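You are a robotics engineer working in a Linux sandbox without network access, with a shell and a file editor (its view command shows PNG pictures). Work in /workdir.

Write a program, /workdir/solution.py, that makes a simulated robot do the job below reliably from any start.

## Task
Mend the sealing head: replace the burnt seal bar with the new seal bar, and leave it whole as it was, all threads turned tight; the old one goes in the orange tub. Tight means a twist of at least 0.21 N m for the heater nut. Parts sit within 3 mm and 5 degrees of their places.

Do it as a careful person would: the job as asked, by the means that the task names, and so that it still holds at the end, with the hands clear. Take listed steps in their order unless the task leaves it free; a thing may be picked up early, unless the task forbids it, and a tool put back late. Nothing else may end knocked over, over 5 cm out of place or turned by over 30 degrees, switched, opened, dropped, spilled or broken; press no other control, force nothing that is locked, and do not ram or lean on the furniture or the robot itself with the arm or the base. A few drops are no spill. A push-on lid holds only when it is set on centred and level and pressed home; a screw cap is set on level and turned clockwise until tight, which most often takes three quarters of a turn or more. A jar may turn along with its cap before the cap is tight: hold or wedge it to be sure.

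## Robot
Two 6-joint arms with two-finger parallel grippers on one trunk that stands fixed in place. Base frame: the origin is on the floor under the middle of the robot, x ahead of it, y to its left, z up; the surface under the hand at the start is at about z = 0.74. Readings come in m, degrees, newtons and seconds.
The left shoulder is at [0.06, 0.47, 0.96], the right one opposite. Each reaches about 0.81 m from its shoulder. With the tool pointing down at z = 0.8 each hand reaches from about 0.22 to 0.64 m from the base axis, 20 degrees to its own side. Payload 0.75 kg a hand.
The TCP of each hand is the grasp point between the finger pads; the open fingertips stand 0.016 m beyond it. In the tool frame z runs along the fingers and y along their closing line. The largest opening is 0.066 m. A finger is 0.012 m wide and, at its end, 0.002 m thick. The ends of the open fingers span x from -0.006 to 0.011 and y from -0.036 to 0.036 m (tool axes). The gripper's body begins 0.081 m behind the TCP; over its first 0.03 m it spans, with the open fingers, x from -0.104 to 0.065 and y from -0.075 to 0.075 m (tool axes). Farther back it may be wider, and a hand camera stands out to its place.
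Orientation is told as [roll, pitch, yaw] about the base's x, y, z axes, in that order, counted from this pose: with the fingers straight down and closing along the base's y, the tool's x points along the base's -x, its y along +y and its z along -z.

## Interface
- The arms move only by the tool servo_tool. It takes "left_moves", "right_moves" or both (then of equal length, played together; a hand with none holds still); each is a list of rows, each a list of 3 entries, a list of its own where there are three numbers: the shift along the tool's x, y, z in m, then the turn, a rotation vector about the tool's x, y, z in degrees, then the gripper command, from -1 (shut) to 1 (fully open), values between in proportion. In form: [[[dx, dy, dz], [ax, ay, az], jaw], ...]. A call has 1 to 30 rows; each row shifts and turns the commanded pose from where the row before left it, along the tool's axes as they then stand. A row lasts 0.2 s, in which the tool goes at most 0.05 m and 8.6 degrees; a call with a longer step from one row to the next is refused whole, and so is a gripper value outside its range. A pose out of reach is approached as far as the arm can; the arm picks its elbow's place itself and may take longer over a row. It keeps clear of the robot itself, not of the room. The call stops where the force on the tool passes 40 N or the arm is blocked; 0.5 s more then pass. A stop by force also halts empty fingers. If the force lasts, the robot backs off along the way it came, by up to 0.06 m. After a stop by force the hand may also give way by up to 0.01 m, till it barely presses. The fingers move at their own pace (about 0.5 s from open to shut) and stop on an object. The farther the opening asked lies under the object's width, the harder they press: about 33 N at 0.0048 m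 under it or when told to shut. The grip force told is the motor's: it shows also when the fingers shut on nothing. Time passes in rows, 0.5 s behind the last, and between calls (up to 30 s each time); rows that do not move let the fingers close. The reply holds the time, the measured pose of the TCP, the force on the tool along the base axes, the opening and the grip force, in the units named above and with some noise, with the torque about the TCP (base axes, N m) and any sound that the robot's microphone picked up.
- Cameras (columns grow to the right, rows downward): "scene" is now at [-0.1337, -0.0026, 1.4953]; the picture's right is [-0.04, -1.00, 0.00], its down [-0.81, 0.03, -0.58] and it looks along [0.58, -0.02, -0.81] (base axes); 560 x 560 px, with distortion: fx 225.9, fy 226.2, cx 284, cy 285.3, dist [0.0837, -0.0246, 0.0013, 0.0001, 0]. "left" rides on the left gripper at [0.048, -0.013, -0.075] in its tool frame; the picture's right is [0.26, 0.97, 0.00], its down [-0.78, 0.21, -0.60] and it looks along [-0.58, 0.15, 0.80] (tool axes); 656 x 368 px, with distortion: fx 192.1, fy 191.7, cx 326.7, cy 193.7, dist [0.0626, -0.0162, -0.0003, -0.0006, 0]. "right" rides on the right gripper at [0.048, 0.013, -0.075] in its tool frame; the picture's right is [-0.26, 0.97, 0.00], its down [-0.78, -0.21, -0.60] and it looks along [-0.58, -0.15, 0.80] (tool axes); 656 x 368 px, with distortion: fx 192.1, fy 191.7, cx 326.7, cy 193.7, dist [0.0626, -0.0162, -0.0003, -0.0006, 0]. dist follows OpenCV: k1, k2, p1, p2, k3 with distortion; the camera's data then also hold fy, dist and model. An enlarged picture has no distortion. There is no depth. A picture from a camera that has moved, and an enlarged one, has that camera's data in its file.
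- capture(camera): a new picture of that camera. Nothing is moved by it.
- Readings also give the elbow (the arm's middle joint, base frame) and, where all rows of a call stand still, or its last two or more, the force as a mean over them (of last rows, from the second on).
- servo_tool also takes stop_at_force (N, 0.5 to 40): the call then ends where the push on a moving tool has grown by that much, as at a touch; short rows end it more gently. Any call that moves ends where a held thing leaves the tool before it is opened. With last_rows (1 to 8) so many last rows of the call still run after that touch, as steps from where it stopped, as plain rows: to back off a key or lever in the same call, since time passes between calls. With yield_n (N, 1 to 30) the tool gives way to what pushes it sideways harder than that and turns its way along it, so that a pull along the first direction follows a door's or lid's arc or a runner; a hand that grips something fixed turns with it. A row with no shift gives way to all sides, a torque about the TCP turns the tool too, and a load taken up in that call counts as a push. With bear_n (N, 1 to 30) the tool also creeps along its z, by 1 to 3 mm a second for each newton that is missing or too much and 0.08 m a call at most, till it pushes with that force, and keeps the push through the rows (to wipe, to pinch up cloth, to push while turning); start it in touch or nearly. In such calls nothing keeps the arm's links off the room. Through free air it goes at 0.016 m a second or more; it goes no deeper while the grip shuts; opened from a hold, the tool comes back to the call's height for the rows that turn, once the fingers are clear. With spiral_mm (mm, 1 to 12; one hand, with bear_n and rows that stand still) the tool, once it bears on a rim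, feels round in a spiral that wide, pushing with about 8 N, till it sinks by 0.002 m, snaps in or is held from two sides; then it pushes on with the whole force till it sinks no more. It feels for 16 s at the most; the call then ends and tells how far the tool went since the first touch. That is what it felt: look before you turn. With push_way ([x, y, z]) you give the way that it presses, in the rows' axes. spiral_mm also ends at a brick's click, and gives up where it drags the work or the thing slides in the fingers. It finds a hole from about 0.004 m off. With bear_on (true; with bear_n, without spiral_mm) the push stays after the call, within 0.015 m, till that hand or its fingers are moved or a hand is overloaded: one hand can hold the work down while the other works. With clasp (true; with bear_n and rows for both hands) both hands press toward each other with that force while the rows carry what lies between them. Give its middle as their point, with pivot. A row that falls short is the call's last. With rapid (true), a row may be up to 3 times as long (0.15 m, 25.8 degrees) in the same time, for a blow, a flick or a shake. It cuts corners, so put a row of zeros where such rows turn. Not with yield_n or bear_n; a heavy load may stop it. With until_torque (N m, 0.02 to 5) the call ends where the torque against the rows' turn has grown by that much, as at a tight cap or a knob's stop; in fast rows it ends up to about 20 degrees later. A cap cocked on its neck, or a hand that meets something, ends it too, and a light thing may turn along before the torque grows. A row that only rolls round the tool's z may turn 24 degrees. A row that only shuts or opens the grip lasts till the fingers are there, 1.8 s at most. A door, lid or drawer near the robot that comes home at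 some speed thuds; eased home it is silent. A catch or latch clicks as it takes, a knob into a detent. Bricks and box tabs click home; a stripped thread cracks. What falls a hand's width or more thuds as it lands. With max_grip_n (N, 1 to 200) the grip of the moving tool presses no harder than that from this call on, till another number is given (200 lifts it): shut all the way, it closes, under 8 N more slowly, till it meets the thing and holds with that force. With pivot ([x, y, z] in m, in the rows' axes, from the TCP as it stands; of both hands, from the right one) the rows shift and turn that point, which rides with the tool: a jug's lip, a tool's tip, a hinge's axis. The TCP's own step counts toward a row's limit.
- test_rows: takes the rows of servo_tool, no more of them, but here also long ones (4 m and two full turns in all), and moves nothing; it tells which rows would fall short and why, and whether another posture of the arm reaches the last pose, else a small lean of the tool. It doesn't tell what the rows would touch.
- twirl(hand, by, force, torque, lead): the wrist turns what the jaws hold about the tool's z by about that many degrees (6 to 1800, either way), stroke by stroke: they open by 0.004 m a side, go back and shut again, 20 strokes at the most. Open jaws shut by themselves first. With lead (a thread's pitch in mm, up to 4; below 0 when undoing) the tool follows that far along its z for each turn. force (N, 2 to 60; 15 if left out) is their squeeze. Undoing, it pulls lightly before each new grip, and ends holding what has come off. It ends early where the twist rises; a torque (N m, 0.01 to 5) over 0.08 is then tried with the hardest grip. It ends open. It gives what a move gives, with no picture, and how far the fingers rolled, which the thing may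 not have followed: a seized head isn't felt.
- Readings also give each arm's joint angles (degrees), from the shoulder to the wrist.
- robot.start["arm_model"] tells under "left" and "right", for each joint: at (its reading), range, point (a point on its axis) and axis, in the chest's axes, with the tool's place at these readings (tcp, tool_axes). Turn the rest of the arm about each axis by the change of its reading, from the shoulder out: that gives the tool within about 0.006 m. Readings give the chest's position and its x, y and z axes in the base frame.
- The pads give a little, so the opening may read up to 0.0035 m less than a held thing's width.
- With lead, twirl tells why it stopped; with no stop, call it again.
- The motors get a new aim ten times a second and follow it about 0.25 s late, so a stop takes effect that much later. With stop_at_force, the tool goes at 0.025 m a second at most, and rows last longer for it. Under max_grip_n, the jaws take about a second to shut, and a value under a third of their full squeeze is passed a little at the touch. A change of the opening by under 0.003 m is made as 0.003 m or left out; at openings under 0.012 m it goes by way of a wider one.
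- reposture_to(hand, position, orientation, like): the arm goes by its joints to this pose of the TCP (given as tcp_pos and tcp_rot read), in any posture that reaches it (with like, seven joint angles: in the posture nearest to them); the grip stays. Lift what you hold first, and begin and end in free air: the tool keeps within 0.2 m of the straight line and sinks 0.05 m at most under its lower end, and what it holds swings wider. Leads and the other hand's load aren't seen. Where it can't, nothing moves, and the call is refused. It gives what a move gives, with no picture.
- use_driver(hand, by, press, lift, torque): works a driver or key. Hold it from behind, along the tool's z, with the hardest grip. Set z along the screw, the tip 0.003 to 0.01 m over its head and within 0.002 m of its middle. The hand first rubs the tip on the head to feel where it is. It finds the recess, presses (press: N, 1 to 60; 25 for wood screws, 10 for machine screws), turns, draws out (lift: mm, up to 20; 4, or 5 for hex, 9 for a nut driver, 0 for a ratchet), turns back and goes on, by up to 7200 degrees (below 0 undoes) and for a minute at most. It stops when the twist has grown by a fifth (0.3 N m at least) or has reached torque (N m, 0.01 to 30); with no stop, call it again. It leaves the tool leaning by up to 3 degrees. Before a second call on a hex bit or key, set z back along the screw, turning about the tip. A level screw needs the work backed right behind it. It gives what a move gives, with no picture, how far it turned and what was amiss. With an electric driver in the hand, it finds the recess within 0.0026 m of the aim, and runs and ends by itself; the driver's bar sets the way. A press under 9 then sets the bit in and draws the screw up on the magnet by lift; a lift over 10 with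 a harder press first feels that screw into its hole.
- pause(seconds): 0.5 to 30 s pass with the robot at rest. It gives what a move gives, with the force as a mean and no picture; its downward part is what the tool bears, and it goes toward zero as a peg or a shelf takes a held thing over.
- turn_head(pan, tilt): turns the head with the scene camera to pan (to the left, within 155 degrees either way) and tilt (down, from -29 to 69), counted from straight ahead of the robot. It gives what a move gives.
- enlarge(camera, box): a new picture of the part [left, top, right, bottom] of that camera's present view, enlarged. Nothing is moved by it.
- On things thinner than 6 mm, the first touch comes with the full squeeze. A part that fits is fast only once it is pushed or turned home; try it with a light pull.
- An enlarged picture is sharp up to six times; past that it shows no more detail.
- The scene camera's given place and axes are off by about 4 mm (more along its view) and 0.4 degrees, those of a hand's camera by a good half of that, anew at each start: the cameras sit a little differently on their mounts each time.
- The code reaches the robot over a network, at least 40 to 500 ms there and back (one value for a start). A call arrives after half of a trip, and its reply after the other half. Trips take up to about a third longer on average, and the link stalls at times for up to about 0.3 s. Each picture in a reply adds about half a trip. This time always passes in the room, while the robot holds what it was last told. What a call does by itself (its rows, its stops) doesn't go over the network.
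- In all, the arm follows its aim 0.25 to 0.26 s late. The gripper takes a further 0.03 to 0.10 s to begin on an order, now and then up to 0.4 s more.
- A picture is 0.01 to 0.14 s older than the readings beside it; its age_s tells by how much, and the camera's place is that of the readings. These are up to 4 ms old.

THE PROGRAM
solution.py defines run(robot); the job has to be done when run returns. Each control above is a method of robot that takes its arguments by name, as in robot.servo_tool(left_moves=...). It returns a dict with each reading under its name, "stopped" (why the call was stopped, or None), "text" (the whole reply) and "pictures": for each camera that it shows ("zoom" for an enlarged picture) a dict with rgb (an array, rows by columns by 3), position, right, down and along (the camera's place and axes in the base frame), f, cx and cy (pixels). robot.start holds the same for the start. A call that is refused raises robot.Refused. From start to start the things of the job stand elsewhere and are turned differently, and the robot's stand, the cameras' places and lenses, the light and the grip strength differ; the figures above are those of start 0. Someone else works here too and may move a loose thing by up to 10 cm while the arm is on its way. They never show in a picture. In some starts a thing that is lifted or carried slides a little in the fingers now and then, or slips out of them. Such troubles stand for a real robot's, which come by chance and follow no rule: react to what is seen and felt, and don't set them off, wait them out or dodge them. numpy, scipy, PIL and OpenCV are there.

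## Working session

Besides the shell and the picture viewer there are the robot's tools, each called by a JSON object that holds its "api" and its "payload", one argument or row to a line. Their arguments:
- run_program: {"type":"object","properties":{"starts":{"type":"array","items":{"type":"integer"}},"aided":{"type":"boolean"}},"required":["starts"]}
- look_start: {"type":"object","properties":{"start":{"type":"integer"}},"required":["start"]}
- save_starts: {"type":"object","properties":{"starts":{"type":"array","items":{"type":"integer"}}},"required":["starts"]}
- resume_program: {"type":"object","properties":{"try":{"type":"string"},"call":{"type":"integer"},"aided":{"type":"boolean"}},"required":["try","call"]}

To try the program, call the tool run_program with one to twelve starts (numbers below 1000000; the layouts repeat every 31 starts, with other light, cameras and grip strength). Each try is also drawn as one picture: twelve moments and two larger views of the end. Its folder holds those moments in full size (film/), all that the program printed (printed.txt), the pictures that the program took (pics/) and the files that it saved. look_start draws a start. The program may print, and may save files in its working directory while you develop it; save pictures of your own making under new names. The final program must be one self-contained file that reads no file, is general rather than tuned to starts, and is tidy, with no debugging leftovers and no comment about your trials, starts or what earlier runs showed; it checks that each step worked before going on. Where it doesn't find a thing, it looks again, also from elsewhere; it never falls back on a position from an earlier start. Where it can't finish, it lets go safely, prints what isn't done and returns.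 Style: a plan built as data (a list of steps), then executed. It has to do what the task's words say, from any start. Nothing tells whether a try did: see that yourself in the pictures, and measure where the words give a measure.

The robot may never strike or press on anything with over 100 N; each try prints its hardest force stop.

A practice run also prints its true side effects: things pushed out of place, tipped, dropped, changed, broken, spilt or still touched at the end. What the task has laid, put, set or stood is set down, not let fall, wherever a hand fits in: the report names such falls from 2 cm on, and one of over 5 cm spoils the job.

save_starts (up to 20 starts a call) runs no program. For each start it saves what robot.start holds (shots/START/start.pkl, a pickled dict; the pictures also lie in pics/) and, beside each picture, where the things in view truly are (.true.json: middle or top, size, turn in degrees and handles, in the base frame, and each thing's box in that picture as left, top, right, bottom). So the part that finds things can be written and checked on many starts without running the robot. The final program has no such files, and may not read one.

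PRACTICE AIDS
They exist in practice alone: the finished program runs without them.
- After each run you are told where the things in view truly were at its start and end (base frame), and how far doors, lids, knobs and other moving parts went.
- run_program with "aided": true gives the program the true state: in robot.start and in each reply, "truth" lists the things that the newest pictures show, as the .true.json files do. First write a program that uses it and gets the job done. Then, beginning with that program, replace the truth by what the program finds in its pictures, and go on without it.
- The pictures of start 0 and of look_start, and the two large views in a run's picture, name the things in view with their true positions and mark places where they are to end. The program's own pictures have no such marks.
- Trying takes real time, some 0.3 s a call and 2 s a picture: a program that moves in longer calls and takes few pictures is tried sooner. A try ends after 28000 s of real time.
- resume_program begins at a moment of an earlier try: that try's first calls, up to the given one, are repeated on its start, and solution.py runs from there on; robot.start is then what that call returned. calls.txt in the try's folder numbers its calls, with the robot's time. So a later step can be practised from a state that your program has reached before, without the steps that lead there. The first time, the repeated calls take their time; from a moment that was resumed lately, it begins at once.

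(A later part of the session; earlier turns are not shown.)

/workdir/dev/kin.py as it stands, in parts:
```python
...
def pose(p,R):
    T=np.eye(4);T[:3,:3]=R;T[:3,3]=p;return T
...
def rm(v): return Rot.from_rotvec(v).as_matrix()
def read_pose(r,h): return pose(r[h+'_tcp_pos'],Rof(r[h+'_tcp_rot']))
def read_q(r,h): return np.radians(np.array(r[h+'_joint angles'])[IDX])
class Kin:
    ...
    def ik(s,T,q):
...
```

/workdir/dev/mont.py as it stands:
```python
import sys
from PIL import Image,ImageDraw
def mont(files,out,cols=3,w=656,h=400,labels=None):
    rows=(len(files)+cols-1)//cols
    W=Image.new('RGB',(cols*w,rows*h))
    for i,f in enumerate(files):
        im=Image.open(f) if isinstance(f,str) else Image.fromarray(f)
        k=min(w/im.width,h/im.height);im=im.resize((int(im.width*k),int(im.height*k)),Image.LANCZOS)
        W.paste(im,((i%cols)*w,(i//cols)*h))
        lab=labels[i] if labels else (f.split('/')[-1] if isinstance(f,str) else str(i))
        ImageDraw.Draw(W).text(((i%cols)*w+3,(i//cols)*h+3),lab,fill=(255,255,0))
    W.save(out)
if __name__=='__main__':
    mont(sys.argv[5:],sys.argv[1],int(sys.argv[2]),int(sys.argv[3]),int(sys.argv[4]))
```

```bash
cd /workdir; ls; ls dev runs; cat solution.py; cat dev/kin.py dev/exp.py dev/ctl.py
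```

```text
dev
pics
runs
shots
solution.py
start0
dev:
G.pkl
Ms.pkl
Ms2.pkl
Ms3.pkl
__pycache__
a.png
b.png
ba.py
ctl.py
exp.py
kin.py
model.py
mont.py
t1.py
t10.py
t11.py
t12.py
t2.py
t3.py
t4.py
t5.py
t6.py
t7.py
t8.py
t9.py
vis.py
z12.png
z14.png
z7.png

runs:
003_start0
004_start0
005_start0
006_start0
007_start0
import sys;sys.path.insert(0,'/workdir/dev')
from ctl import *
def run(robot):
    x=Y(robot);H=head_pose(robot.start);c=H[:3,3]
    x.go('right',pose([0.30,-0.40,1.0],Rof([0,0,0])))
    h='left';rng=np.random.default_rng(0)
    for base in([.482,.123,.89],[.35,.25,.85],[.50,.08,.89]):
        T=pose(base,Rof([0,0,-45]));x.go(h,T)
        for k in range(8):
            print('RES',x.settle(h,T,verbose=True))
            T=pose(np.array(base)+rng.normal(0,1,3)*[.003,.003,.006 if k%2 else .001],Rof([*rng.normal(0,.7,2),-45]))
        print(np.degrees(x.L[h]))
    x.save()
import numpy as np, pickle, time
from scipy.spatial.transform import Rotation as Rot
D=np.diag([-1.,1,-1])
IDX=[0,1,3,4,5,6]
def Rof(rpy): return Rot.from_euler('xyz',rpy,degrees=True).as_matrix()@D
def rpy_of(R): return Rot.from_matrix(R@D).as_euler('xyz',degrees=True)
def pose(p,R):
    T=np.eye(4);T[:3,:3]=R;T[:3,3]=p;return T
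def inv(T):
    return pose(-T[:3,:3].T@T[:3,3],T[:3,:3].T)
def rv(R): return Rot.from_matrix(R).as_rotvec()
def rm(v): return Rot.from_rotvec(v).as_matrix()
def read_pose(r,h): return pose(r[h+'_tcp_pos'],Rof(r[h+'_tcp_rot']))
def read_q(r,h): return np.radians(np.array(r[h+'_joint angles'])[IDX])
class Kin:
    def __init__(s,start,h):
        m=start['arm_model'][h]; c=np.array(start['chest position'])
        s.at=np.radians(np.array(m['at'])[IDX]); s.pt=np.array(m['point'])[IDX]+c
        s.ax=np.array(m['axis'])[IDX]; s.ax/=np.linalg.norm(s.ax,axis=1)[:,None]
        s.T0=pose(np.array(m['tcp'])+c,Rot.from_matrix(np.array(m['tool_axes']).T).as_matrix())
        s.rng=np.radians(np.array(m['range'])[IDX])
    def fk(s,q,jac=False):
        T=np.eye(4);P=[];A=[]
        for i in range(6):
            P.append(T[:3,:3]@s.pt[i]+T[:3,3]);A.append(T[:3,:3]@s.ax[i])
            R=rm(s.ax[i]*(q[i]-s.at[i]));T=T@pose(s.pt[i]-R@s.pt[i],R)
        T=T@s.T0
        if not jac: return T
        J=np.array([np.r_[np.cross(a,T[:3,3]-p),a] for p,a in zip(P,A)]).T
        return T,J
    def ik(s,T,q):
        q=np.array(q,float)
        for i in range(60):
            F,J=s.fk(q,True)
            e=np.r_[T[:3,3]-F[:3,3],rv(T[:3,:3]@F[:3,:3].T)]
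            if np.abs(e).max()<1e-7: break
            d=np.linalg.solve(J.T@J+1e-6*np.eye(6),J.T@e)
            q+=d*min(1,0.3/np.abs(d).max())
        return q
def rows_to(A,B,jaw,step=0.03,ang=8):
    v=rv(A[:3,:3].T@B[:3,:3]);d=B[:3,3]-A[:3,3]
    n=int(max(1,np.ceil(np.linalg.norm(d)/step),np.ceil(np.degrees(np.linalg.norm(v))/ang)))
    rows=[];R=A[:3,:3]
    for i in range(n):
        rows.append([list(map(float,R.T@d/n)),list(map(float,np.degrees(v)/n)),jaw])
        R=R@rm(v/n)
    return rows
import sys,os;sys.path.insert(0,'/workdir/dev')
from kin import *
import cv2
np.set_printoptions(precision=2,suppress=True,linewidth=200)
def Rz(d): return Rot.from_euler('z',d,degrees=True).as_matrix()
class X:
    def __init__(s,robot,start=None):
        s.robot=robot;s.log=[];s.st=start or robot.start;s.r=robot.start
        s.K={h:Kin(s.st,h) for h in('left','right')}
        s.C={h:read_pose(robot.start,h) for h in s.K};s.jaw={h:1. for h in s.K}
    def call(s,name,**kw):
        r=getattr(s.robot,name)(**kw)
        if 'left_tcp_pos' in r: s.r=r
        s.log.append((name,kw,r,{h:c.copy() for h,c in s.C.items()},s.r))
        return r
    def save(s): pickle.dump(s.log,open('log.pkl','wb'))
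    def go(s,h,T,jaw=None,step=0.03,ang=8,still=0,**kw):
        if jaw is not None: s.jaw[h]=jaw
        rows=rows_to(s.C[h],T,s.jaw[h],step,ang)+[[[0,0,0],[0,0,0],s.jaw[h]]]*still
        s.C[h]=T.copy()
        for i in range(0,len(rows),30):
            r=s.call('servo_tool',**{h+'_moves':rows[i:i+30]},**kw)
            if r['stopped']: print('STOP',r['stopped']);break
        return r
    def show(s,h,tag=''):
        r=s.r;print(tag,r['time_s'],r[h+'_tcp_pos'],r[h+'_tcp_rot'],r[h+'_contact_force'],r[h+'_wrist_torque'],r[h+'_grip_width'],r[h+'_grasp_force'],r['stopped'])
    def zoom_on(s,h,pts,pad=15):
        c=s.call('capture',camera=h)['pictures'][h]
        R=np.array([c['right'],c['down'],c['along']]);Xc=(np.array(pts)-c['position'])@R.T
        Km=np.array([[c['f'],0,c['cx']],[0,c['fy'],c['cy']],[0,0,1]])
        uv=cv2.projectPoints(Xc,np.zeros(3),np.zeros(3),Km,np.array(c['dist']))[0].reshape(-1,2)
        hh,ww=c['rgb'].shape[:2]
        lo=np.clip(uv.min(0)-pad,0,[ww-20,hh-20]);hi=np.clip(uv.max(0)+pad,lo+20,[ww,hh])
        return s.call('enlarge',camera=h,box=[int(lo[0]),int(lo[1]),int(hi[0]),int(hi[1])])
def thing(r,name): return [t for t in r['truth'] if t['name']==name and 'centre' in t]
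def head_pose(r):
    t=thing(r,'head carrier')[0];return pose([*t['centre'][:2],0.74],Rz(t['yaw']))
BOX=np.array([[x,y,z] for x in(-.085,.085) for y in(-.048,.048) for z in(0,.022)]+[[x,0,.08] for x in(-.07,.07)])
def ap(T,P): return np.asarray(P)@T[:3,:3].T+T[:3,3]
from exp import *
from vis import *
class Y(X):
    def __init__(s,robot,start=None):
        super().__init__(robot,start)
        s.L={h:np.radians([[.1,.3,.3,.2,.2,.3],[-.1,-1.4,-.2,-.2,-.3,-.3]]) for h in s.K}
        s.dq={h:np.zeros(6) for h in s.K}
    def q(s,h): return s.K[h].ik(read_pose(s.r,h),read_q(s.r,h))
    def true(s,h): return s.K[h].fk(s.q(h)+s.dq[h])
    def step(s,h,T,verbose=False,gain=1.,**kw):
        K=s.K[h];q=s.q(h);qc=K.ik(s.C[h],q);lag=qc-q;L=s.L[h]
        e=K.ik(T,q+s.dq[h])-s.dq[h]-q
        F,J=K.fk(q+s.dq[h],True);W=np.r_[np.ones(3)/.0003,np.ones(3)/np.radians(.5)]
        free=np.ones(6,bool)
        for j,tol in((1,.45),(0,.12)):
            if abs(e[j])<np.radians(tol): free[j]=False
        e2=np.zeros(6);e2[free]=np.linalg.lstsq(W[:,None]*J[:,free],W*(J@e),rcond=None)[0]
        e2[abs(e2)<np.radians(.06)]=0
        want=np.where(e2>0,np.maximum(lag,L[0]*.8),np.where(e2<0,np.minimum(lag,L[1]*.8),lag))
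        r=s.go(h,K.fk(q+e2*gain+want),**kw)
        q1=s.q(h);l1=K.ik(s.C[h],q1)-q1;d=q1-q
        for j in range(6):
            if abs(d[j])>np.radians(.15) and d[j]*e2[j]>0: k=int(d[j]<0);L[k,j]+=.4*(l1[j]-L[k,j])
        if verbose: print('   e',np.degrees(e2),'moved',np.degrees(d),'lag',np.degrees(l1),'err',s.err(h,T))
        return r
    def err(s,h,T):
        F=s.true(h);return np.r_[(F[:3,3]-T[:3,3])*1000,np.degrees(rv(F[:3,:3]@T[:3,:3].T))]
    def settle(s,h,T,n=8,tol=(.5,1.,.8),verbose=False,**kw):
        for i in range(n):
            e=s.err(h,T)
            if np.hypot(*e[:2])<tol[0] and abs(e[2])<tol[1] and np.linalg.norm(e[3:])<tol[2]: break
            s.step(h,T,verbose,**kw)
        return i,s.err(h,T)
```

```bash
cd /workdir; cat dev/vis.py dev/model.py dev/t10.py dev/t12.py
```

```text
import numpy as np, cv2
from kin import *
def ap(T,P): return np.asarray(P,float)@T[:3,:3].T+T[:3,3]
class View:
    def __init__(s,p):
        s.rgb=np.asarray(p['rgb']);s.h,s.w=s.rgb.shape[:2]
        R=Rot.from_matrix(np.array([p['right'],p['down'],p['along']]).T).as_matrix()
        s.T=pose(p['position'],R);s.f=np.array([p['f'],p.get('fy',p['f'])]);s.c=np.array([p['cx'],p['cy']])
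        s.dist=np.array(p['dist'],float) if p.get('dist') is not None else np.zeros(5)
        s.ch={}
    def proj(s,X):
        n=X[...,:2]/np.maximum(X[...,2:],1e-3)
        if s.dist.any():
            k1,k2,p1,p2,k3=s.dist;x,y=n[...,0],n[...,1];r=np.minimum(x*x+y*y,4.5)
            g=1+r*(k1+r*(k2+r*k3))
            n=np.stack([x*g+2*p1*x*y+p2*(r+2*x*x),y*g+p1*(r+2*y*y)+2*p2*x*y],-1)
        return n*s.f+s.c
    def rays(s,uv):
        uv=np.asarray(uv,float).reshape(-1,2);n=(uv-s.c)/s.f
        if s.dist.any():
            for i in range(12): n=n+(uv-s.proj(np.c_[n,np.ones(len(n))]))/s.f*0.9
        return np.c_[n,np.ones(len(n))]
def rectify(v,M,z,ext=(0.1,0.06),res=1e-4):
    xs=np.arange(-ext[0],ext[0],res);ys=np.arange(ext[1],-ext[1],-res)
    X,Y=np.meshgrid(xs,ys);uv=v.proj(ap(M,np.stack([X,Y,X*0+z],-1))).astype(np.float32)
    return cv2.remap(v.rgb,uv[...,0],uv[...,1],cv2.INTER_CUBIC)

def channel(v,name):
    if name not in v.ch:
        im=cv2.GaussianBlur(v.rgb.astype(np.float32)/255,(0,0),0.8);r,g,b=im[...,0],im[...,1],im[...,2];s=r+g+b+0.2
        v.ch[name]={'red':lambda:(r-g)/s*3,'notred':lambda:(g-r)/s*3,'yellow':lambda:(np.minimum(r,g)-b)/s*4,
          'notgreen':lambda:((r+b)/2-g)/s*6,'dark':lambda:-np.log(s)*0.7,'lum':lambda:s/3}[name]()
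    return v.ch[name]
def box_pts(lo,hi,c=0.):
    lo,hi=np.array(lo,float),np.array(hi,float);m=(lo+hi)/2;h=(hi-lo)/2
    S=np.array([[a,b,d] for a in(-1,1) for b in(-1,1) for d in(-1,1)])
    if not c: return m+S*h
    return np.vstack([m+S*(h-c*(1-np.eye(3)[k])) for k in range(3)])
def ring(x,y,r,zs,n=24):
    a=np.arange(n)*2*np.pi/n
    return np.vstack([np.c_[x+r*np.cos(a),y+r*np.sin(a),a*0+z] for z in zs])
from scipy.spatial import ConvexHull
class Solid:
    def __init__(s,V,chan=None,w=1.,hide=True,keep=None):
        s.V=np.asarray(V,float);s.chan=chan;s.w=w;s.keep=keep;s.planes=None
        if hide:
            s.planes=np.unique(ConvexHull(s.V).equations.round(7),axis=0)
def hidden(planes,eye,P,grow=0.0007):
    n,d=planes[:,:3],planes[:,3]-grow
    a=n@eye+d;b=(P-eye)@n.T
    with np.errstate(divide='ignore',invalid='ignore'): t=-a/b
    t0=np.where(b<0,t,-np.inf).max(1);t1=np.where(b>0,t,np.inf).min(1)
    L=np.linalg.norm(P-eye,axis=1)
    return (t0<t1)&(t0<1-0.003/L)&(t1>0)
def outline(v,M,solids,gap=5.,blockers=()):
    eye=inv(M)[:3,3];out=[]
    for k,s in enumerate(solids):
        if s.chan is None: continue
        X=ap(M,s.V)
        if X[:,2].min()<0.005: continue
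        n=X[:,:2]/X[:,2:];idx=cv2.convexHull(n.astype(np.float32)*1000,returnPoints=False).ravel()
        i0,i1=idx,np.roll(idx,-1);ln=np.linalg.norm(n[i1]-n[i0],axis=1)*v.f[0]
        cum=np.r_[0,np.cumsum(ln)];m=max(8,min(400,int(cum[-1]/gap)));u=(np.arange(m)+.5)/m*cum[-1]
        e=np.searchsorted(cum,u)-1;t=(u-cum[e])/ln[e];a,b=i0[e],i1[e]
        P=s.V[a]+t[:,None]*(s.V[b]-s.V[a]);Q=P+(s.V[b]-s.V[a])/np.linalg.norm(s.V[b]-s.V[a],axis=1)[:,None]*1e-4
        uv=v.proj(ap(M,P));tn=v.proj(ap(M,Q))-uv;tn/=np.linalg.norm(tn,axis=1)[:,None]+1e-12
        nr=np.c_[tn[:,1],-tn[:,0]]
        ok=(uv[:,0]>4)&(uv[:,0]<v.w-5)&(uv[:,1]>4)&(uv[:,1]<v.h-5)
        if s.keep is not None: ok&=s.keep(P)
        for o in list(solids)+list(blockers):
            if o is not s and o.planes is not None and ok.any(): ok[ok]=~hidden(o.planes,eye,P[ok])
        if ok.any(): out.append(dict(k=k,a=a[ok],b=b[ok],t=t[ok],P=P[ok],uv=uv[ok],n=nr[ok]))
    return out
def search(v,chan,uv,n,R):
    st=0.5 if R<8 else 1.;s=np.arange(-R-3,R+3.01,st);t=np.c_[-n[:,1],n[:,0]];C=channel(v,chan);pr=0
    for o in(-1.5,0,1.5):
        G=(uv[:,None]+o*t[:,None]+s[None,:,None]*n[:,None]).astype(np.float32)
        pr=pr+cv2.remap(C,G[...,0],G[...,1],cv2.INTER_LINEAR,borderMode=cv2.BORDER_REPLICATE)/3
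    k=2 if R>=8 else 3
    g=pr[:,:-2*k]-pr[:,2*k:];s=s[k:-k]
    sc=g*np.exp(-0.5*(s/(R*1.0))**2);i=np.clip(sc.argmax(1),1,len(s)-2);r=np.arange(len(g))
    a,b,c=g[r,i-1],g[r,i],g[r,i+1];den=a-2*b+c
    off=np.where(den<-1e-6,0.5*(a-c)/np.minimum(den,-1e-6),0)
    return s[i]+np.clip(off,-1,1)*st,np.where((b>=a)&(b>=c),b,0)
def measure(v,M,solids,R,gap=5.,blockers=()):
    ms=outline(v,M,solids,gap,blockers)
    for m in ms:
        s=solids[m['k']];d,g=search(v,s.chan,m['uv'],m['n'],R)
        m['x']=m['uv']+d[:,None]*m['n'];m['w']=np.clip((g-0.06)/0.12,0,1)*s.w;m['d']=d
    return ms
def nudge(M,x,c):
    R=rm(x[3:]);return M@pose(x[:3]+c-R@c,R)
def fit(v,M,solids,Rs=(20,12,6,3,3),sig=(.02,.02,.02,.1,.1,.1),blockers=(),c=np.array([0,0,.04])):
    x=np.zeros(6);W0=np.diag(1/np.array(sig)**2)
    for R in Rs:
        ms=measure(v,nudge(M,x,c),solids,R,blockers=blockers)
        if not ms: return M,0,[]
        P,n,y,w=[np.concatenate([m[k] for m in ms]) for k in('P','n','x','w')]
        res=lambda x:((v.proj(ap(nudge(M,x,c),P))-y)*n).sum(1)
        for it in range(4):
            r=res(x);J=np.array([(res(x+1e-6*e)-r)/1e-6 for e in np.eye(6)]).T
            sc=max(0.7,R/(2+1.5*it));ww=w/(1+(r/sc)**2)**2/(sc*3)**2
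            x=x-np.linalg.solve(J.T@(J*ww[:,None])+W0,J.T@(ww*r)+W0@x)
    r=res(x);wt=np.concatenate([m['w']*0+solids[m['k']].w for m in ms])
    return nudge(M,x,c),float((w*(abs(r)<1.5)).sum()/wt.sum()),ms
def draw(v,ms,k=2):
    im=cv2.resize(v.rgb,None,fx=k,fy=k,interpolation=cv2.INTER_CUBIC)
    for m in ms:
        for u,w,d in zip(m['uv'],m['w'],m['d']):
            cv2.circle(im,(int((u[0]+.5)*k*16-8),int((u[1]+.5)*k*16-8)),20,(0,0,255) if w>0.1 and abs(d)<1.5 else (255,0,255),-1,cv2.LINE_AA,4)
    return im
from vis import *
G=dict(cx=.085,cy=.048,cz=.0205,lz=.0221,lx=.04,ly0=-.0405,ly1=-.0315,bx=.07,by=.0148,bz0=.042,bz1=.06,px=.0303,py=.0113,pz=.0682,pc=.002,sx=.02,sz=.069,sr=.0026,nx=.054,nz=.078,hr=.0042,tx=.014,ty=.04,tz=.032,tr=.0023)
def model(g):
    g=type('g',(),g);S=[]
    S.append(Solid(box_pts([-g.cx,-g.cy,g.cz-.0001],[g.cx,g.cy,g.cz]),'notgreen',.15,False))
    S.append(Solid(box_pts([-g.lx,g.ly0,g.lz],[g.lx,g.ly1,g.lz+.0001]),'yellow',1,False))
    S.append(Solid(box_pts([-g.bx,-g.by,g.bz0],[g.bx,g.by,g.bz1]),'red'))
    S.append(Solid(box_pts([-g.px,-g.py,.06],[g.px,g.py,g.pz],g.pc),'notred',.5))
    for s in(-1,1):
        S.append(Solid(ring(s*g.sx,0,g.sr,[g.sz],12),'yellow',1,False))
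        S.append(Solid(ring(s*g.nx,0,g.hr,[g.nz],16),'dark',1,False))
        S.append(Solid(ring(s*g.nx,0,.0145,[.06,.0775],16)))
    for s in(-1,0,1): S.append(Solid(ring(s*g.tx,g.ty,g.tr,[g.tz],12),'yellow',1,False))
    S.append(Solid(box_pts([-.021,.034,.022],[.021,.046,.031])))
    return S
from ba import *
from mont import mont
from scipy.optimize import least_squares
L=pickle.load(open('runs/006_start0/log.pkl','rb'))
D_=[(kw['camera'],View(r['pictures']['zoom']),rr) for n,kw,r,C,rr in L if n=='enlarge']
D_=[(h,v,rr[h+'_grip_width'],inv(read_pose(rr,h))@v.T) for h,v,rr in D_]
for h,v,w,Xc in D_: print(h,w,Xc[:3,3]*1000,np.degrees(rv(Xc[:3,:3])))
X0={h:pose(np.mean([x[:3,3] for a,_,_,x in D_ if a==h],0),Rot.from_matrix([x[:3,:3] for a,_,_,x in D_ if a==h]).mean().as_matrix()) for h in('left','right')}
D_=[d for d in D_ if d[2]>.01]
# hand-picked tip corners for a first triangulation
for h,ws,pts in(('left',(.066,.033),[[(136,93),(235,118)],[(132,148),(227,168)],[(509,185),(422,164)],[(486,230),(403,210)]]),):
    v=D_[0][1]
    for k,(a,b) in enumerate(pts):
        s=-1 if k<2 else 1
        f=lambda p:np.r_[v.proj(ap(inv(X0[h]),p+[0,s*ws[0]/2,0]))-a,v.proj(ap(inv(X0[h]),p+[0,s*ws[1]/2,0]))-b]
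        r=least_squares(f,[0,0,.016]);print(r.x*1000,r.fun)
F=dict(x1=.006,x0=-.006,y0=0,th=.002,xb=-.014,yb=0,xc=.014,yo=.018,dx=0)
def fing(g,w):
    g=type('g',(),g);S=[]
    for s in(-1,1):
        V=np.array([[g.x1,g.y0,.016],[g.x0,g.y0,.016],[g.x1,g.y0+g.th,.016],[g.x0,g.y0+g.th,.016],[g.xb,g.yb,-.02],[g.xc,g.yb,-.02],[g.xc,g.yo,-.02],[g.xb,g.yo,-.02]])
        S.append(Solid((V+[s*g.dx,w/2,0])*[1,s,1],'dark',1,False,lambda P:P[:,2]>-.016))
    return S
t={h:np.zeros(3) for h in X0};free=['x0','y0','th','xb','yb','xc','yo','dx'];
def Mof(h,t): return inv(pose(t,np.eye(3))@X0[h])
for R in(40,40,30,20,15,10,8,6,4,3,2,2):
    MS=[measure(v,Mof(h,t[h]),fing(F,w),R,3.) for h,v,w,_ in D_]
    def unpack(x):
        g=dict(F);g.update(zip(free,x));g['x1']=-g['x0'];return g,dict(left=x[-6:-3],right=x[-3:])
    def f(x):
        g,t=unpack(x);o=[]
        for (h,v,w,_),ms in zip(D_,MS):
            S=fing(g,w)
            for m in ms:
                V=S[m['k']].V;P=V[m['a']]*(1-m['t'][:,None])+V[m['b']]*m['t'][:,None]
                o.append(((v.proj(ap(Mof(h,t[h]),P))-m['x'])*m['n']).sum(1)*m['w']*(1+2*(P[:,2]>.0159)))
        return np.concatenate(o+[(x-x0)*300])
    x0=np.r_[[F[k] for k in free],t['left'],t['right']]
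    r=least_squares(f,x0,loss='cauchy',f_scale=R/3,x_scale=1e-3);F,t=unpack(r.x)
    print(R,np.median(abs(r.fun)).round(2),{k:round(float(v)*1000,2) for k,v in F.items()},t['left']*1000,t['right']*1000)
print('wrist-axis estimate',X0['left'][:3,:3]@[1.51,-2.4,-2.1],X0['left'][:3,:3]@[1.65,-1.06,-4.31])
mont([draw(v,measure(v,Mof(h,t[h]),fing(F,w),2)) for h,v,w,_ in [D_[i] for i in(0,3,5,7)]],'dev/a.png',2,900,512)
print({h:X0[h].round(4).tolist() for h in X0})
import sys;sys.path.insert(0,'/workdir/dev')
from exp import *
import matplotlib;matplotlib.use('Agg');import matplotlib.pyplot as plt
s=pickle.load(open('shots/0/start.pkl','rb'))
L=pickle.load(open('runs/007_start0/log.pkl','rb'))
K=Kin(s,'left')
fig,ax=plt.subplots(6,1,figsize=(18,14))
for name,rd,ra in(('exact',9,9),('mm',3,9),('mm,.1deg',3,1)):
    C=read_pose(s,'left');out=[];Q=[]
    for n,kw,r,_,_ in L:
        for row in kw.get('left_moves',[]): C=C@pose(np.round(row[0],rd),rm(np.radians(np.round(row[1],ra))))
        T=read_pose(r,'left');q=K.ik(T,read_q(r,'left'));qc=K.ik(C,q);out.append(np.degrees(qc-q));Q.append(np.degrees(q))
    out=np.array(out);print(name,out[:95].std(0))
    for j in range(6): ax[j].plot(out[:,j],'.-',label=name);ax[j].set_ylim(-3,3) if j in(1,2,4) else ax[j].set_ylim(-1,1)
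ax[0].legend();plt.tight_layout();plt.savefig('dev/a.png',dpi=80)
```

View /workdir/start0/pics/000_scene.png

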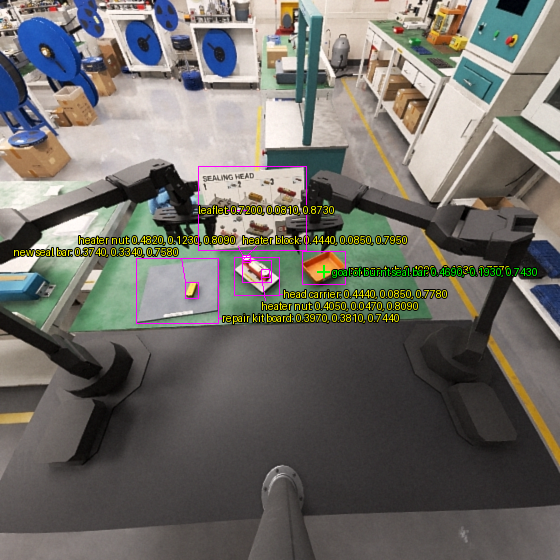

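```bash
cd /workdir; cat > dev/t12.py <<'E'
import sys;sys.path.insert(0,'/workdir/dev')
from exp import *
s=pickle.load(open('shots/0/start.pkl','rb'))
L=pickle.load(open('runs/007_start0/log.pkl','rb'))
K=Kin(s,'left')
res={}
for name,rd,ra in(('exact',9,9),('.1mm',4,9),('mm',3,9),('mm,.1deg',3,1),('.1mm,.1deg',4,1),('ex,.1',9,1)):
    C=read_pose(s,'left');out=[];Q=[]
    for n,kw,r,_,_ in L:
        for row in kw.get('left_moves',[]): C=C@pose(np.round(row[0],rd),rm(np.radians(np.round(row[1],ra))))
        T=read_pose(r,'left');q=K.ik(T,read_q(r,'left'));qc=K.ik(C,q);out.append(np.degrees(qc-q));Q.append(np.degrees(q))
    out=np.array(out);print(name,out[:95].std(0));res[name]=out
Q=np.array(Q)
for i in range(0,60): print(i,res['exact'][i],Q[i]-Q[i-1],L[i][2]['left_contact_force'])
print(L[5][2]['text'])
E
python3 dev/t12.py
```

```text
exact [0.12 1.12 0.44 0.2  0.35 0.25]
.1mm [0.12 1.12 0.43 0.2  0.34 0.25]
mm [0.34 1.2  0.85 0.2  0.66 0.39]
mm,.1deg [0.21 1.18 0.79 0.35 0.64 0.3 ]
.1mm,.1deg [0.19 1.11 0.41 0.35 0.35 0.49]
ex,.1 [0.17 1.11 0.41 0.35 0.34 0.47]
0 [-0.06 -0.    0.03  0.14 -0.01  0.03] [ -1.61 -54.72  65.37   0.04 -10.47  43.31] [-0.3, 0.6, 0.3]
1 [-0.04  0.51 -0.35  0.09 -0.06 -0.16] [ -0.62  37.95 -33.77  -0.01  -4.76 -45.31] [-9.7, 7.6, -0.9]
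2 [-0.01  0.37  0.04  0.1  -0.23 -0.2 ] [-0.04  0.66 -0.73 -0.01  0.17 -0.14] [-9.7, 7.3, -0.6]
3 [-0.01  0.31  0.18  0.24  0.01 -0.2 ] [-0.    0.06  0.18 -0.   -0.24  0.  ] [0.7, 0.2, 2.3]
4 [-0.02  0.28 -0.12  0.18 -0.08 -0.19] [ 0.02  0.03 -0.14  0.15  0.63 -0.01] [-9.8, 7.0, -1.3]
5 [-0.02  0.09  0.37 -0.18 -0.69 -0.2 ] [-0.01  0.19 -0.56 -0.09  0.26  0.01] [-9.6, 8.1, -0.2]
6 [-0.15 -2.03  0.04  0.21 -0.03 -0.41] [-0.55 -0.93  2.76  0.58 -2.47 -0.56] [10.2, -7.9, -1.0]
7 [-0.   -2.   -0.3  -0.26  0.39  0.16] [-0.15 -0.95  0.01 -0.03  0.34 -0.64] [6.9, -4.7, -2.0]
8 [ 0.02 -1.89 -0.18  0.28 -0.08  0.33] [-0.02 -0.1  -0.39  0.17  0.71  0.26] [-0.8, 0.9, -4.2]
9 [ 0.03 -1.92  0.5   0.08 -0.28  0.28] [-0.01  0.02 -0.06  0.37 -0.54  0.12] [11.0, -8.0, 0.2]
10 [ 0.04 -1.95  0.55 -0.29 -0.35 -0.18] [-0.01  0.03  0.28 -0.03 -0.02 -0.  ] [5.7, -4.8, -2.1]
11 [ 0.18 -1.8   0.67 -0.3  -0.47  0.15] [ 0.65 -0.16  1.41 -0.77 -1.84  0.88] [9.6, -6.9, 0.1]
12 [ 0.07  0.4  -0.03  0.24  0.17 -0.25] [ 0.11  0.46 -0.67  0.17  0.63 -0.12] [-9.2, 6.8, -0.6]
13 [ 0.07 -0.13  0.86 -0.25 -0.65  0.02] [-0.    0.53 -0.25 -0.15  0.22 -0.27] [-9.3, 7.0, -1.2]
14 [ 0.03 -0.1  -0.42 -0.01  0.24  0.02] [ 0.04 -0.03 -0.08 -0.25  0.49  0.48] [-6.3, 5.6, -2.0]
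15 [ 0.01 -0.16  0.19  0.24 -0.47 -0.25] [ 0.02  0.06 -0.95  0.01  0.79  0.02] [-7.3, 6.8, -1.2]
16 [ 0.03 -0.16  0.89  0.19 -0.69 -0.04] [-0.02  0.   -0.03  0.04 -0.38 -0.32] [1.3, -0.7, 2.5]
17 [ 0.04 -0.2   1.15  0.12 -0.92  0.35] [-0.02  0.03  0.25  0.07  0.03 -0.03] [2.3, -2.0, 2.2]
18 [ 0.03 -1.9   1.37 -0.07 -1.26  0.06] [ 0.02  0.01  0.82  0.19 -0.71  0.48] [7.6, -6.6, -0.4]
19 [ 0.15  0.48 -0.06 -0.19 -0.02  0.23] [ 0.29  0.97 -2.75 -0.69  2.62  0.  ] [-10.1, 8.6, -0.9]
20 [ 0.12  0.28  0.55  0.29 -0.56  0.28] [ 0.03  0.2   0.49 -0.03 -0.39  0.04] [1.9, -1.7, 2.0]
21 [ 0.03  0.21  0.09  0.08 -0.14  0.03] [ 0.08  0.07 -0.68  0.22  0.52  0.35] [-7.8, 7.2, -0.9]
22 [ 0.05  0.12  0.49 -0.15 -0.42 -0.06] [-0.02  0.09 -0.41 -0.41  0.29 -0.16] [-10.1, 8.7, -0.9]
23 [ 0.06  0.01  1.05  0.25 -0.82  0.04] [-0.    0.12 -0.2  -0.01  0.18 -0.1 ] [-3.6, 2.0, 1.8]
24 [ 0.07 -0.02  0.97  0.34 -0.53  0.17] [-0.02  0.03  0.25 -0.   -0.28 -0.01] [2.6, -1.1, 1.8]
25 [ 0.05 -0.07  0.31  0.18 -0.16  0.16] [ 0.03  0.04 -0.41  0.3   0.39  0.08] [-9.4, 7.4, -1.6]
26 [ 0.04 -0.02  0.83 -0.18 -0.22  0.23] [ 0.01 -0.05  0.07 -0.21  0.06 -0.07] [0.8, -0.5, 2.9]
27 [-0.16 -2.43  0.94  0.17 -0.34 -0.14] [-0.6  -0.05  1.79  0.16 -1.43 -0.51] [9.3, -8.5, -0.2]
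28 [-0.1  -2.28  0.58 -0.26 -0.04  0.01] [-0.06 -1.15  0.47 -0.05  0.17 -0.15] [6.0, -5.2, -1.1]
29 [-0.07 -2.27  0.37 -0.09 -0.71  0.16] [-0.03 -0.01 -0.34 -0.17  0.04 -0.  ] [1.3, -0.8, -2.7]
30 [-0.08 -2.3   0.91  0.09 -0.52  0.  ] [ 0.01  0.04 -0.01  0.35 -0.49  0.16] [11.1, -8.9, 0.7]
31 [-0.07 -2.25  0.99 -0.25 -0.51 -0.15] [-0.02 -0.05  0.15  0.02  0.7  -0.02] [4.9, -3.4, -2.5]
32 [-0.05 -2.1   0.84 -0.18 -0.59 -0.24] [-0.01 -0.16  0.3  -0.07 -0.46 -0.  ] [9.5, -8.3, 0.3]
33 [-0.01 -2.14  1.01 -0.21 -0.64  0.1 ] [-0.04  0.04 -0.03  0.03 -0.32 -0.45] [9.2, -8.1, -0.1]
34 [-0.01 -2.14  0.96  0.06 -0.52  0.2 ] [-0.   -0.01  0.15  0.2  -0.12  0.17] [8.1, -7.8, -1.1]
35 [ 0.23  0.48 -0.1   0.11 -0.12  0.42] [ 0.21  1.16 -1.25  0.3   0.12  0.16] [-10.0, 7.5, -0.4]
36 [ 0.19  0.22  0.17  0.18 -0.38  0.16] [ 0.16  0.26 -0.26 -0.07 -0.3   0.47] [-4.4, 4.0, 0.5]
37 [ 0.18  0.14  0.15  0.1  -0.03 -0.02] [ 0.01  0.08 -0.27  0.08  0.4  -0.2 ] [-9.8, 7.5, -0.5]
38 [ 0.15  0.11  0.07 -0.27  0.18  0.16] [ 0.02  0.03 -0.06 -0.01  0.13 -0.17] [-5.5, 4.6, -0.3]
39 [ 0.14 -0.    0.59 -0.21 -0.43  0.35] [ 0.01  0.11 -0.62 -0.24  0.88  0.05] [-10.0, 7.9, -1.1]
40 [ 0.12 -0.07  1.07 -0.04 -0.62  0.09] [ 0.02  0.07 -0.07 -0.18 -0.22  0.45] [2.1, -1.1, 2.6]
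41 [ 0.1  -0.08  1.11  0.24 -0.56 -0.27] [ 0.02  0.01  0.22 -0.01 -0.13  0.02] [1.6, -2.0, 2.2]
42 [-0.2  -0.08  1.06  0.33 -0.53 -0.17] [-0.05 -0.    0.05  0.36  0.39 -0.5 ] [-6.2, 5.3, -0.7]
43 [ 0.26 -2.58  0.83 -0.34 -0.39  0.47] [ 0.14 -0.66  2.21 -0.43 -1.29  0.21] [10.6, -8.2, -0.5]
44 [ 0.08 -2.49  0.23  0.27 -0.14  0.08] [ 0.18 -1.08 -0.21  0.02 -0.01  0.57] [2.6, -2.1, -3.8]
45 [ 0.1  -2.29  0.91 -0.18 -0.25 -0.06] [-0.01 -0.2  -0.04 -0.39  0.1  -0.15] [9.3, -8.3, -0.3]
46 [ 0.07 -2.23  0.82 -0.15 -0.58 -0.09] [ 0.02 -0.06  0.65 -0.03 -0.29  0.03] [10.2, -8.7, -0.1]
47 [ 0.06 -2.24  0.87 -0.15 -0.94 -0.1 ] [ 0.01  0.01 -0.05  0.    0.05  0.01] [2.0, -0.4, -2.6]
48 [ 0.06 -2.26  0.85 -0.   -0.61 -0.03] [-0.    0.02  0.02 -0.15 -0.66 -0.07] [8.1, -6.7, 0.1]
49 [ 0.04 -2.18  0.45  0.14  0.06  0.14] [ 0.03 -0.08  0.4   0.17  0.    0.1 ] [6.0, -5.8, -1.9]
50 [ 0.05 -2.12  0.64 -0.18 -0.37  0.14] [-0.01 -0.06 -0.68 -0.09  0.63 -0.  ] [-1.8, 0.9, -2.2]
51 [-0.28 -1.52  0.68  0.1  -0.46 -0.14] [ -2.46 -27.36  57.71   0.58 -28.69  -2.71] [5.8, -4.8, -3.2]
52 [-0.21 -1.42  0.47  0.07 -0.29 -0.23] [-0.34 -1.97  0.91  0.17 -0.64 -0.05] [4.9, -4.5, -1.4]
53 [-0.17 -1.36  0.85  0.13 -0.81 -0.5 ] [-0.05 -0.06  0.17  0.05 -0.41  0.02] [5.8, -4.1, -1.4]
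54 [-0.01  0.88 -0.15 -0.11  0.2   0.11] [-0.16 -0.03  0.1   0.37  0.08 -0.99] [-4.5, 3.3, 0.4]
55 [ 0.27  0.95 -0.48 -0.3   0.45  0.67] [ 0.14  0.47 -0.16 -0.37  0.26  0.37] [-4.2, 3.4, 0.2]
56 [ 0.03  0.79 -0.22 -0.02  0.06  0.06] [ 0.36  0.17 -0.48 -0.41  0.47  1.12] [-5.1, 5.0, 1.2]
57 [-0.04  0.65  0.01 -0.05 -0.18 -0.06] [-0.33  0.14 -0.24  0.36  0.24 -0.56] [-3.9, 2.7, -0.5]
58 [-0.03  0.62  0.07  0.15  0.06 -0.34] [-0.01  0.03 -0.05 -0.    0.02 -0.01] [-3.1, 2.9, 0.2]
59 [-0.08  0.6   0.07  0.08  0.09 -0.05] [ 0.05  0.02 -0.    0.23  0.11 -0.59] [-3.6, 2.9, 0.8]
time_s: 10.3
left_tcp_pos: [0.4822, 0.1228, 0.8907]
left_tcp_rot: [0.0, 0.4, -45.0]
left_contact_force: [-9.6, 8.1, -0.2]
left_wrist_torque: [-0.1, -0.02, 0.01]
left_grip_width: 0.066
left_grasp_force: 0.0
left_joint angles: [39.4, 44.0, 0.0, 54.4, 0.0, 82.0, -5.6]
left_elbow: [0.254, 0.3101, 1.1339]
right_tcp_pos: [0.3012, -0.3988, 0.9976]
right_tcp_rot: [0.5, 0.7, -0.3]
right_contact_force: [5.3, 2.2, 1.2]
right_wrist_torque: [-0.06, 0.13, -0.02]
right_grip_width: 0.066
right_grasp_force: 0.1
right_joint angles: [16.0, -18.6, 0.0, 121.4, 0.7, 77.8, 16.0]
right_elbow: [0.0221, -0.481, 1.2629]
left joints allow a turn about the tool's z of: [170.0, -180.0]
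chest position: [-0.0, -0.0001, 0.9602]
chest axes: [[1.0, 0.0, 0.0], [0.0, 1.0, 0.0], [0.0, 0.0, 1.0]]
head pan, tilt: [-2.1, 54.5]
```

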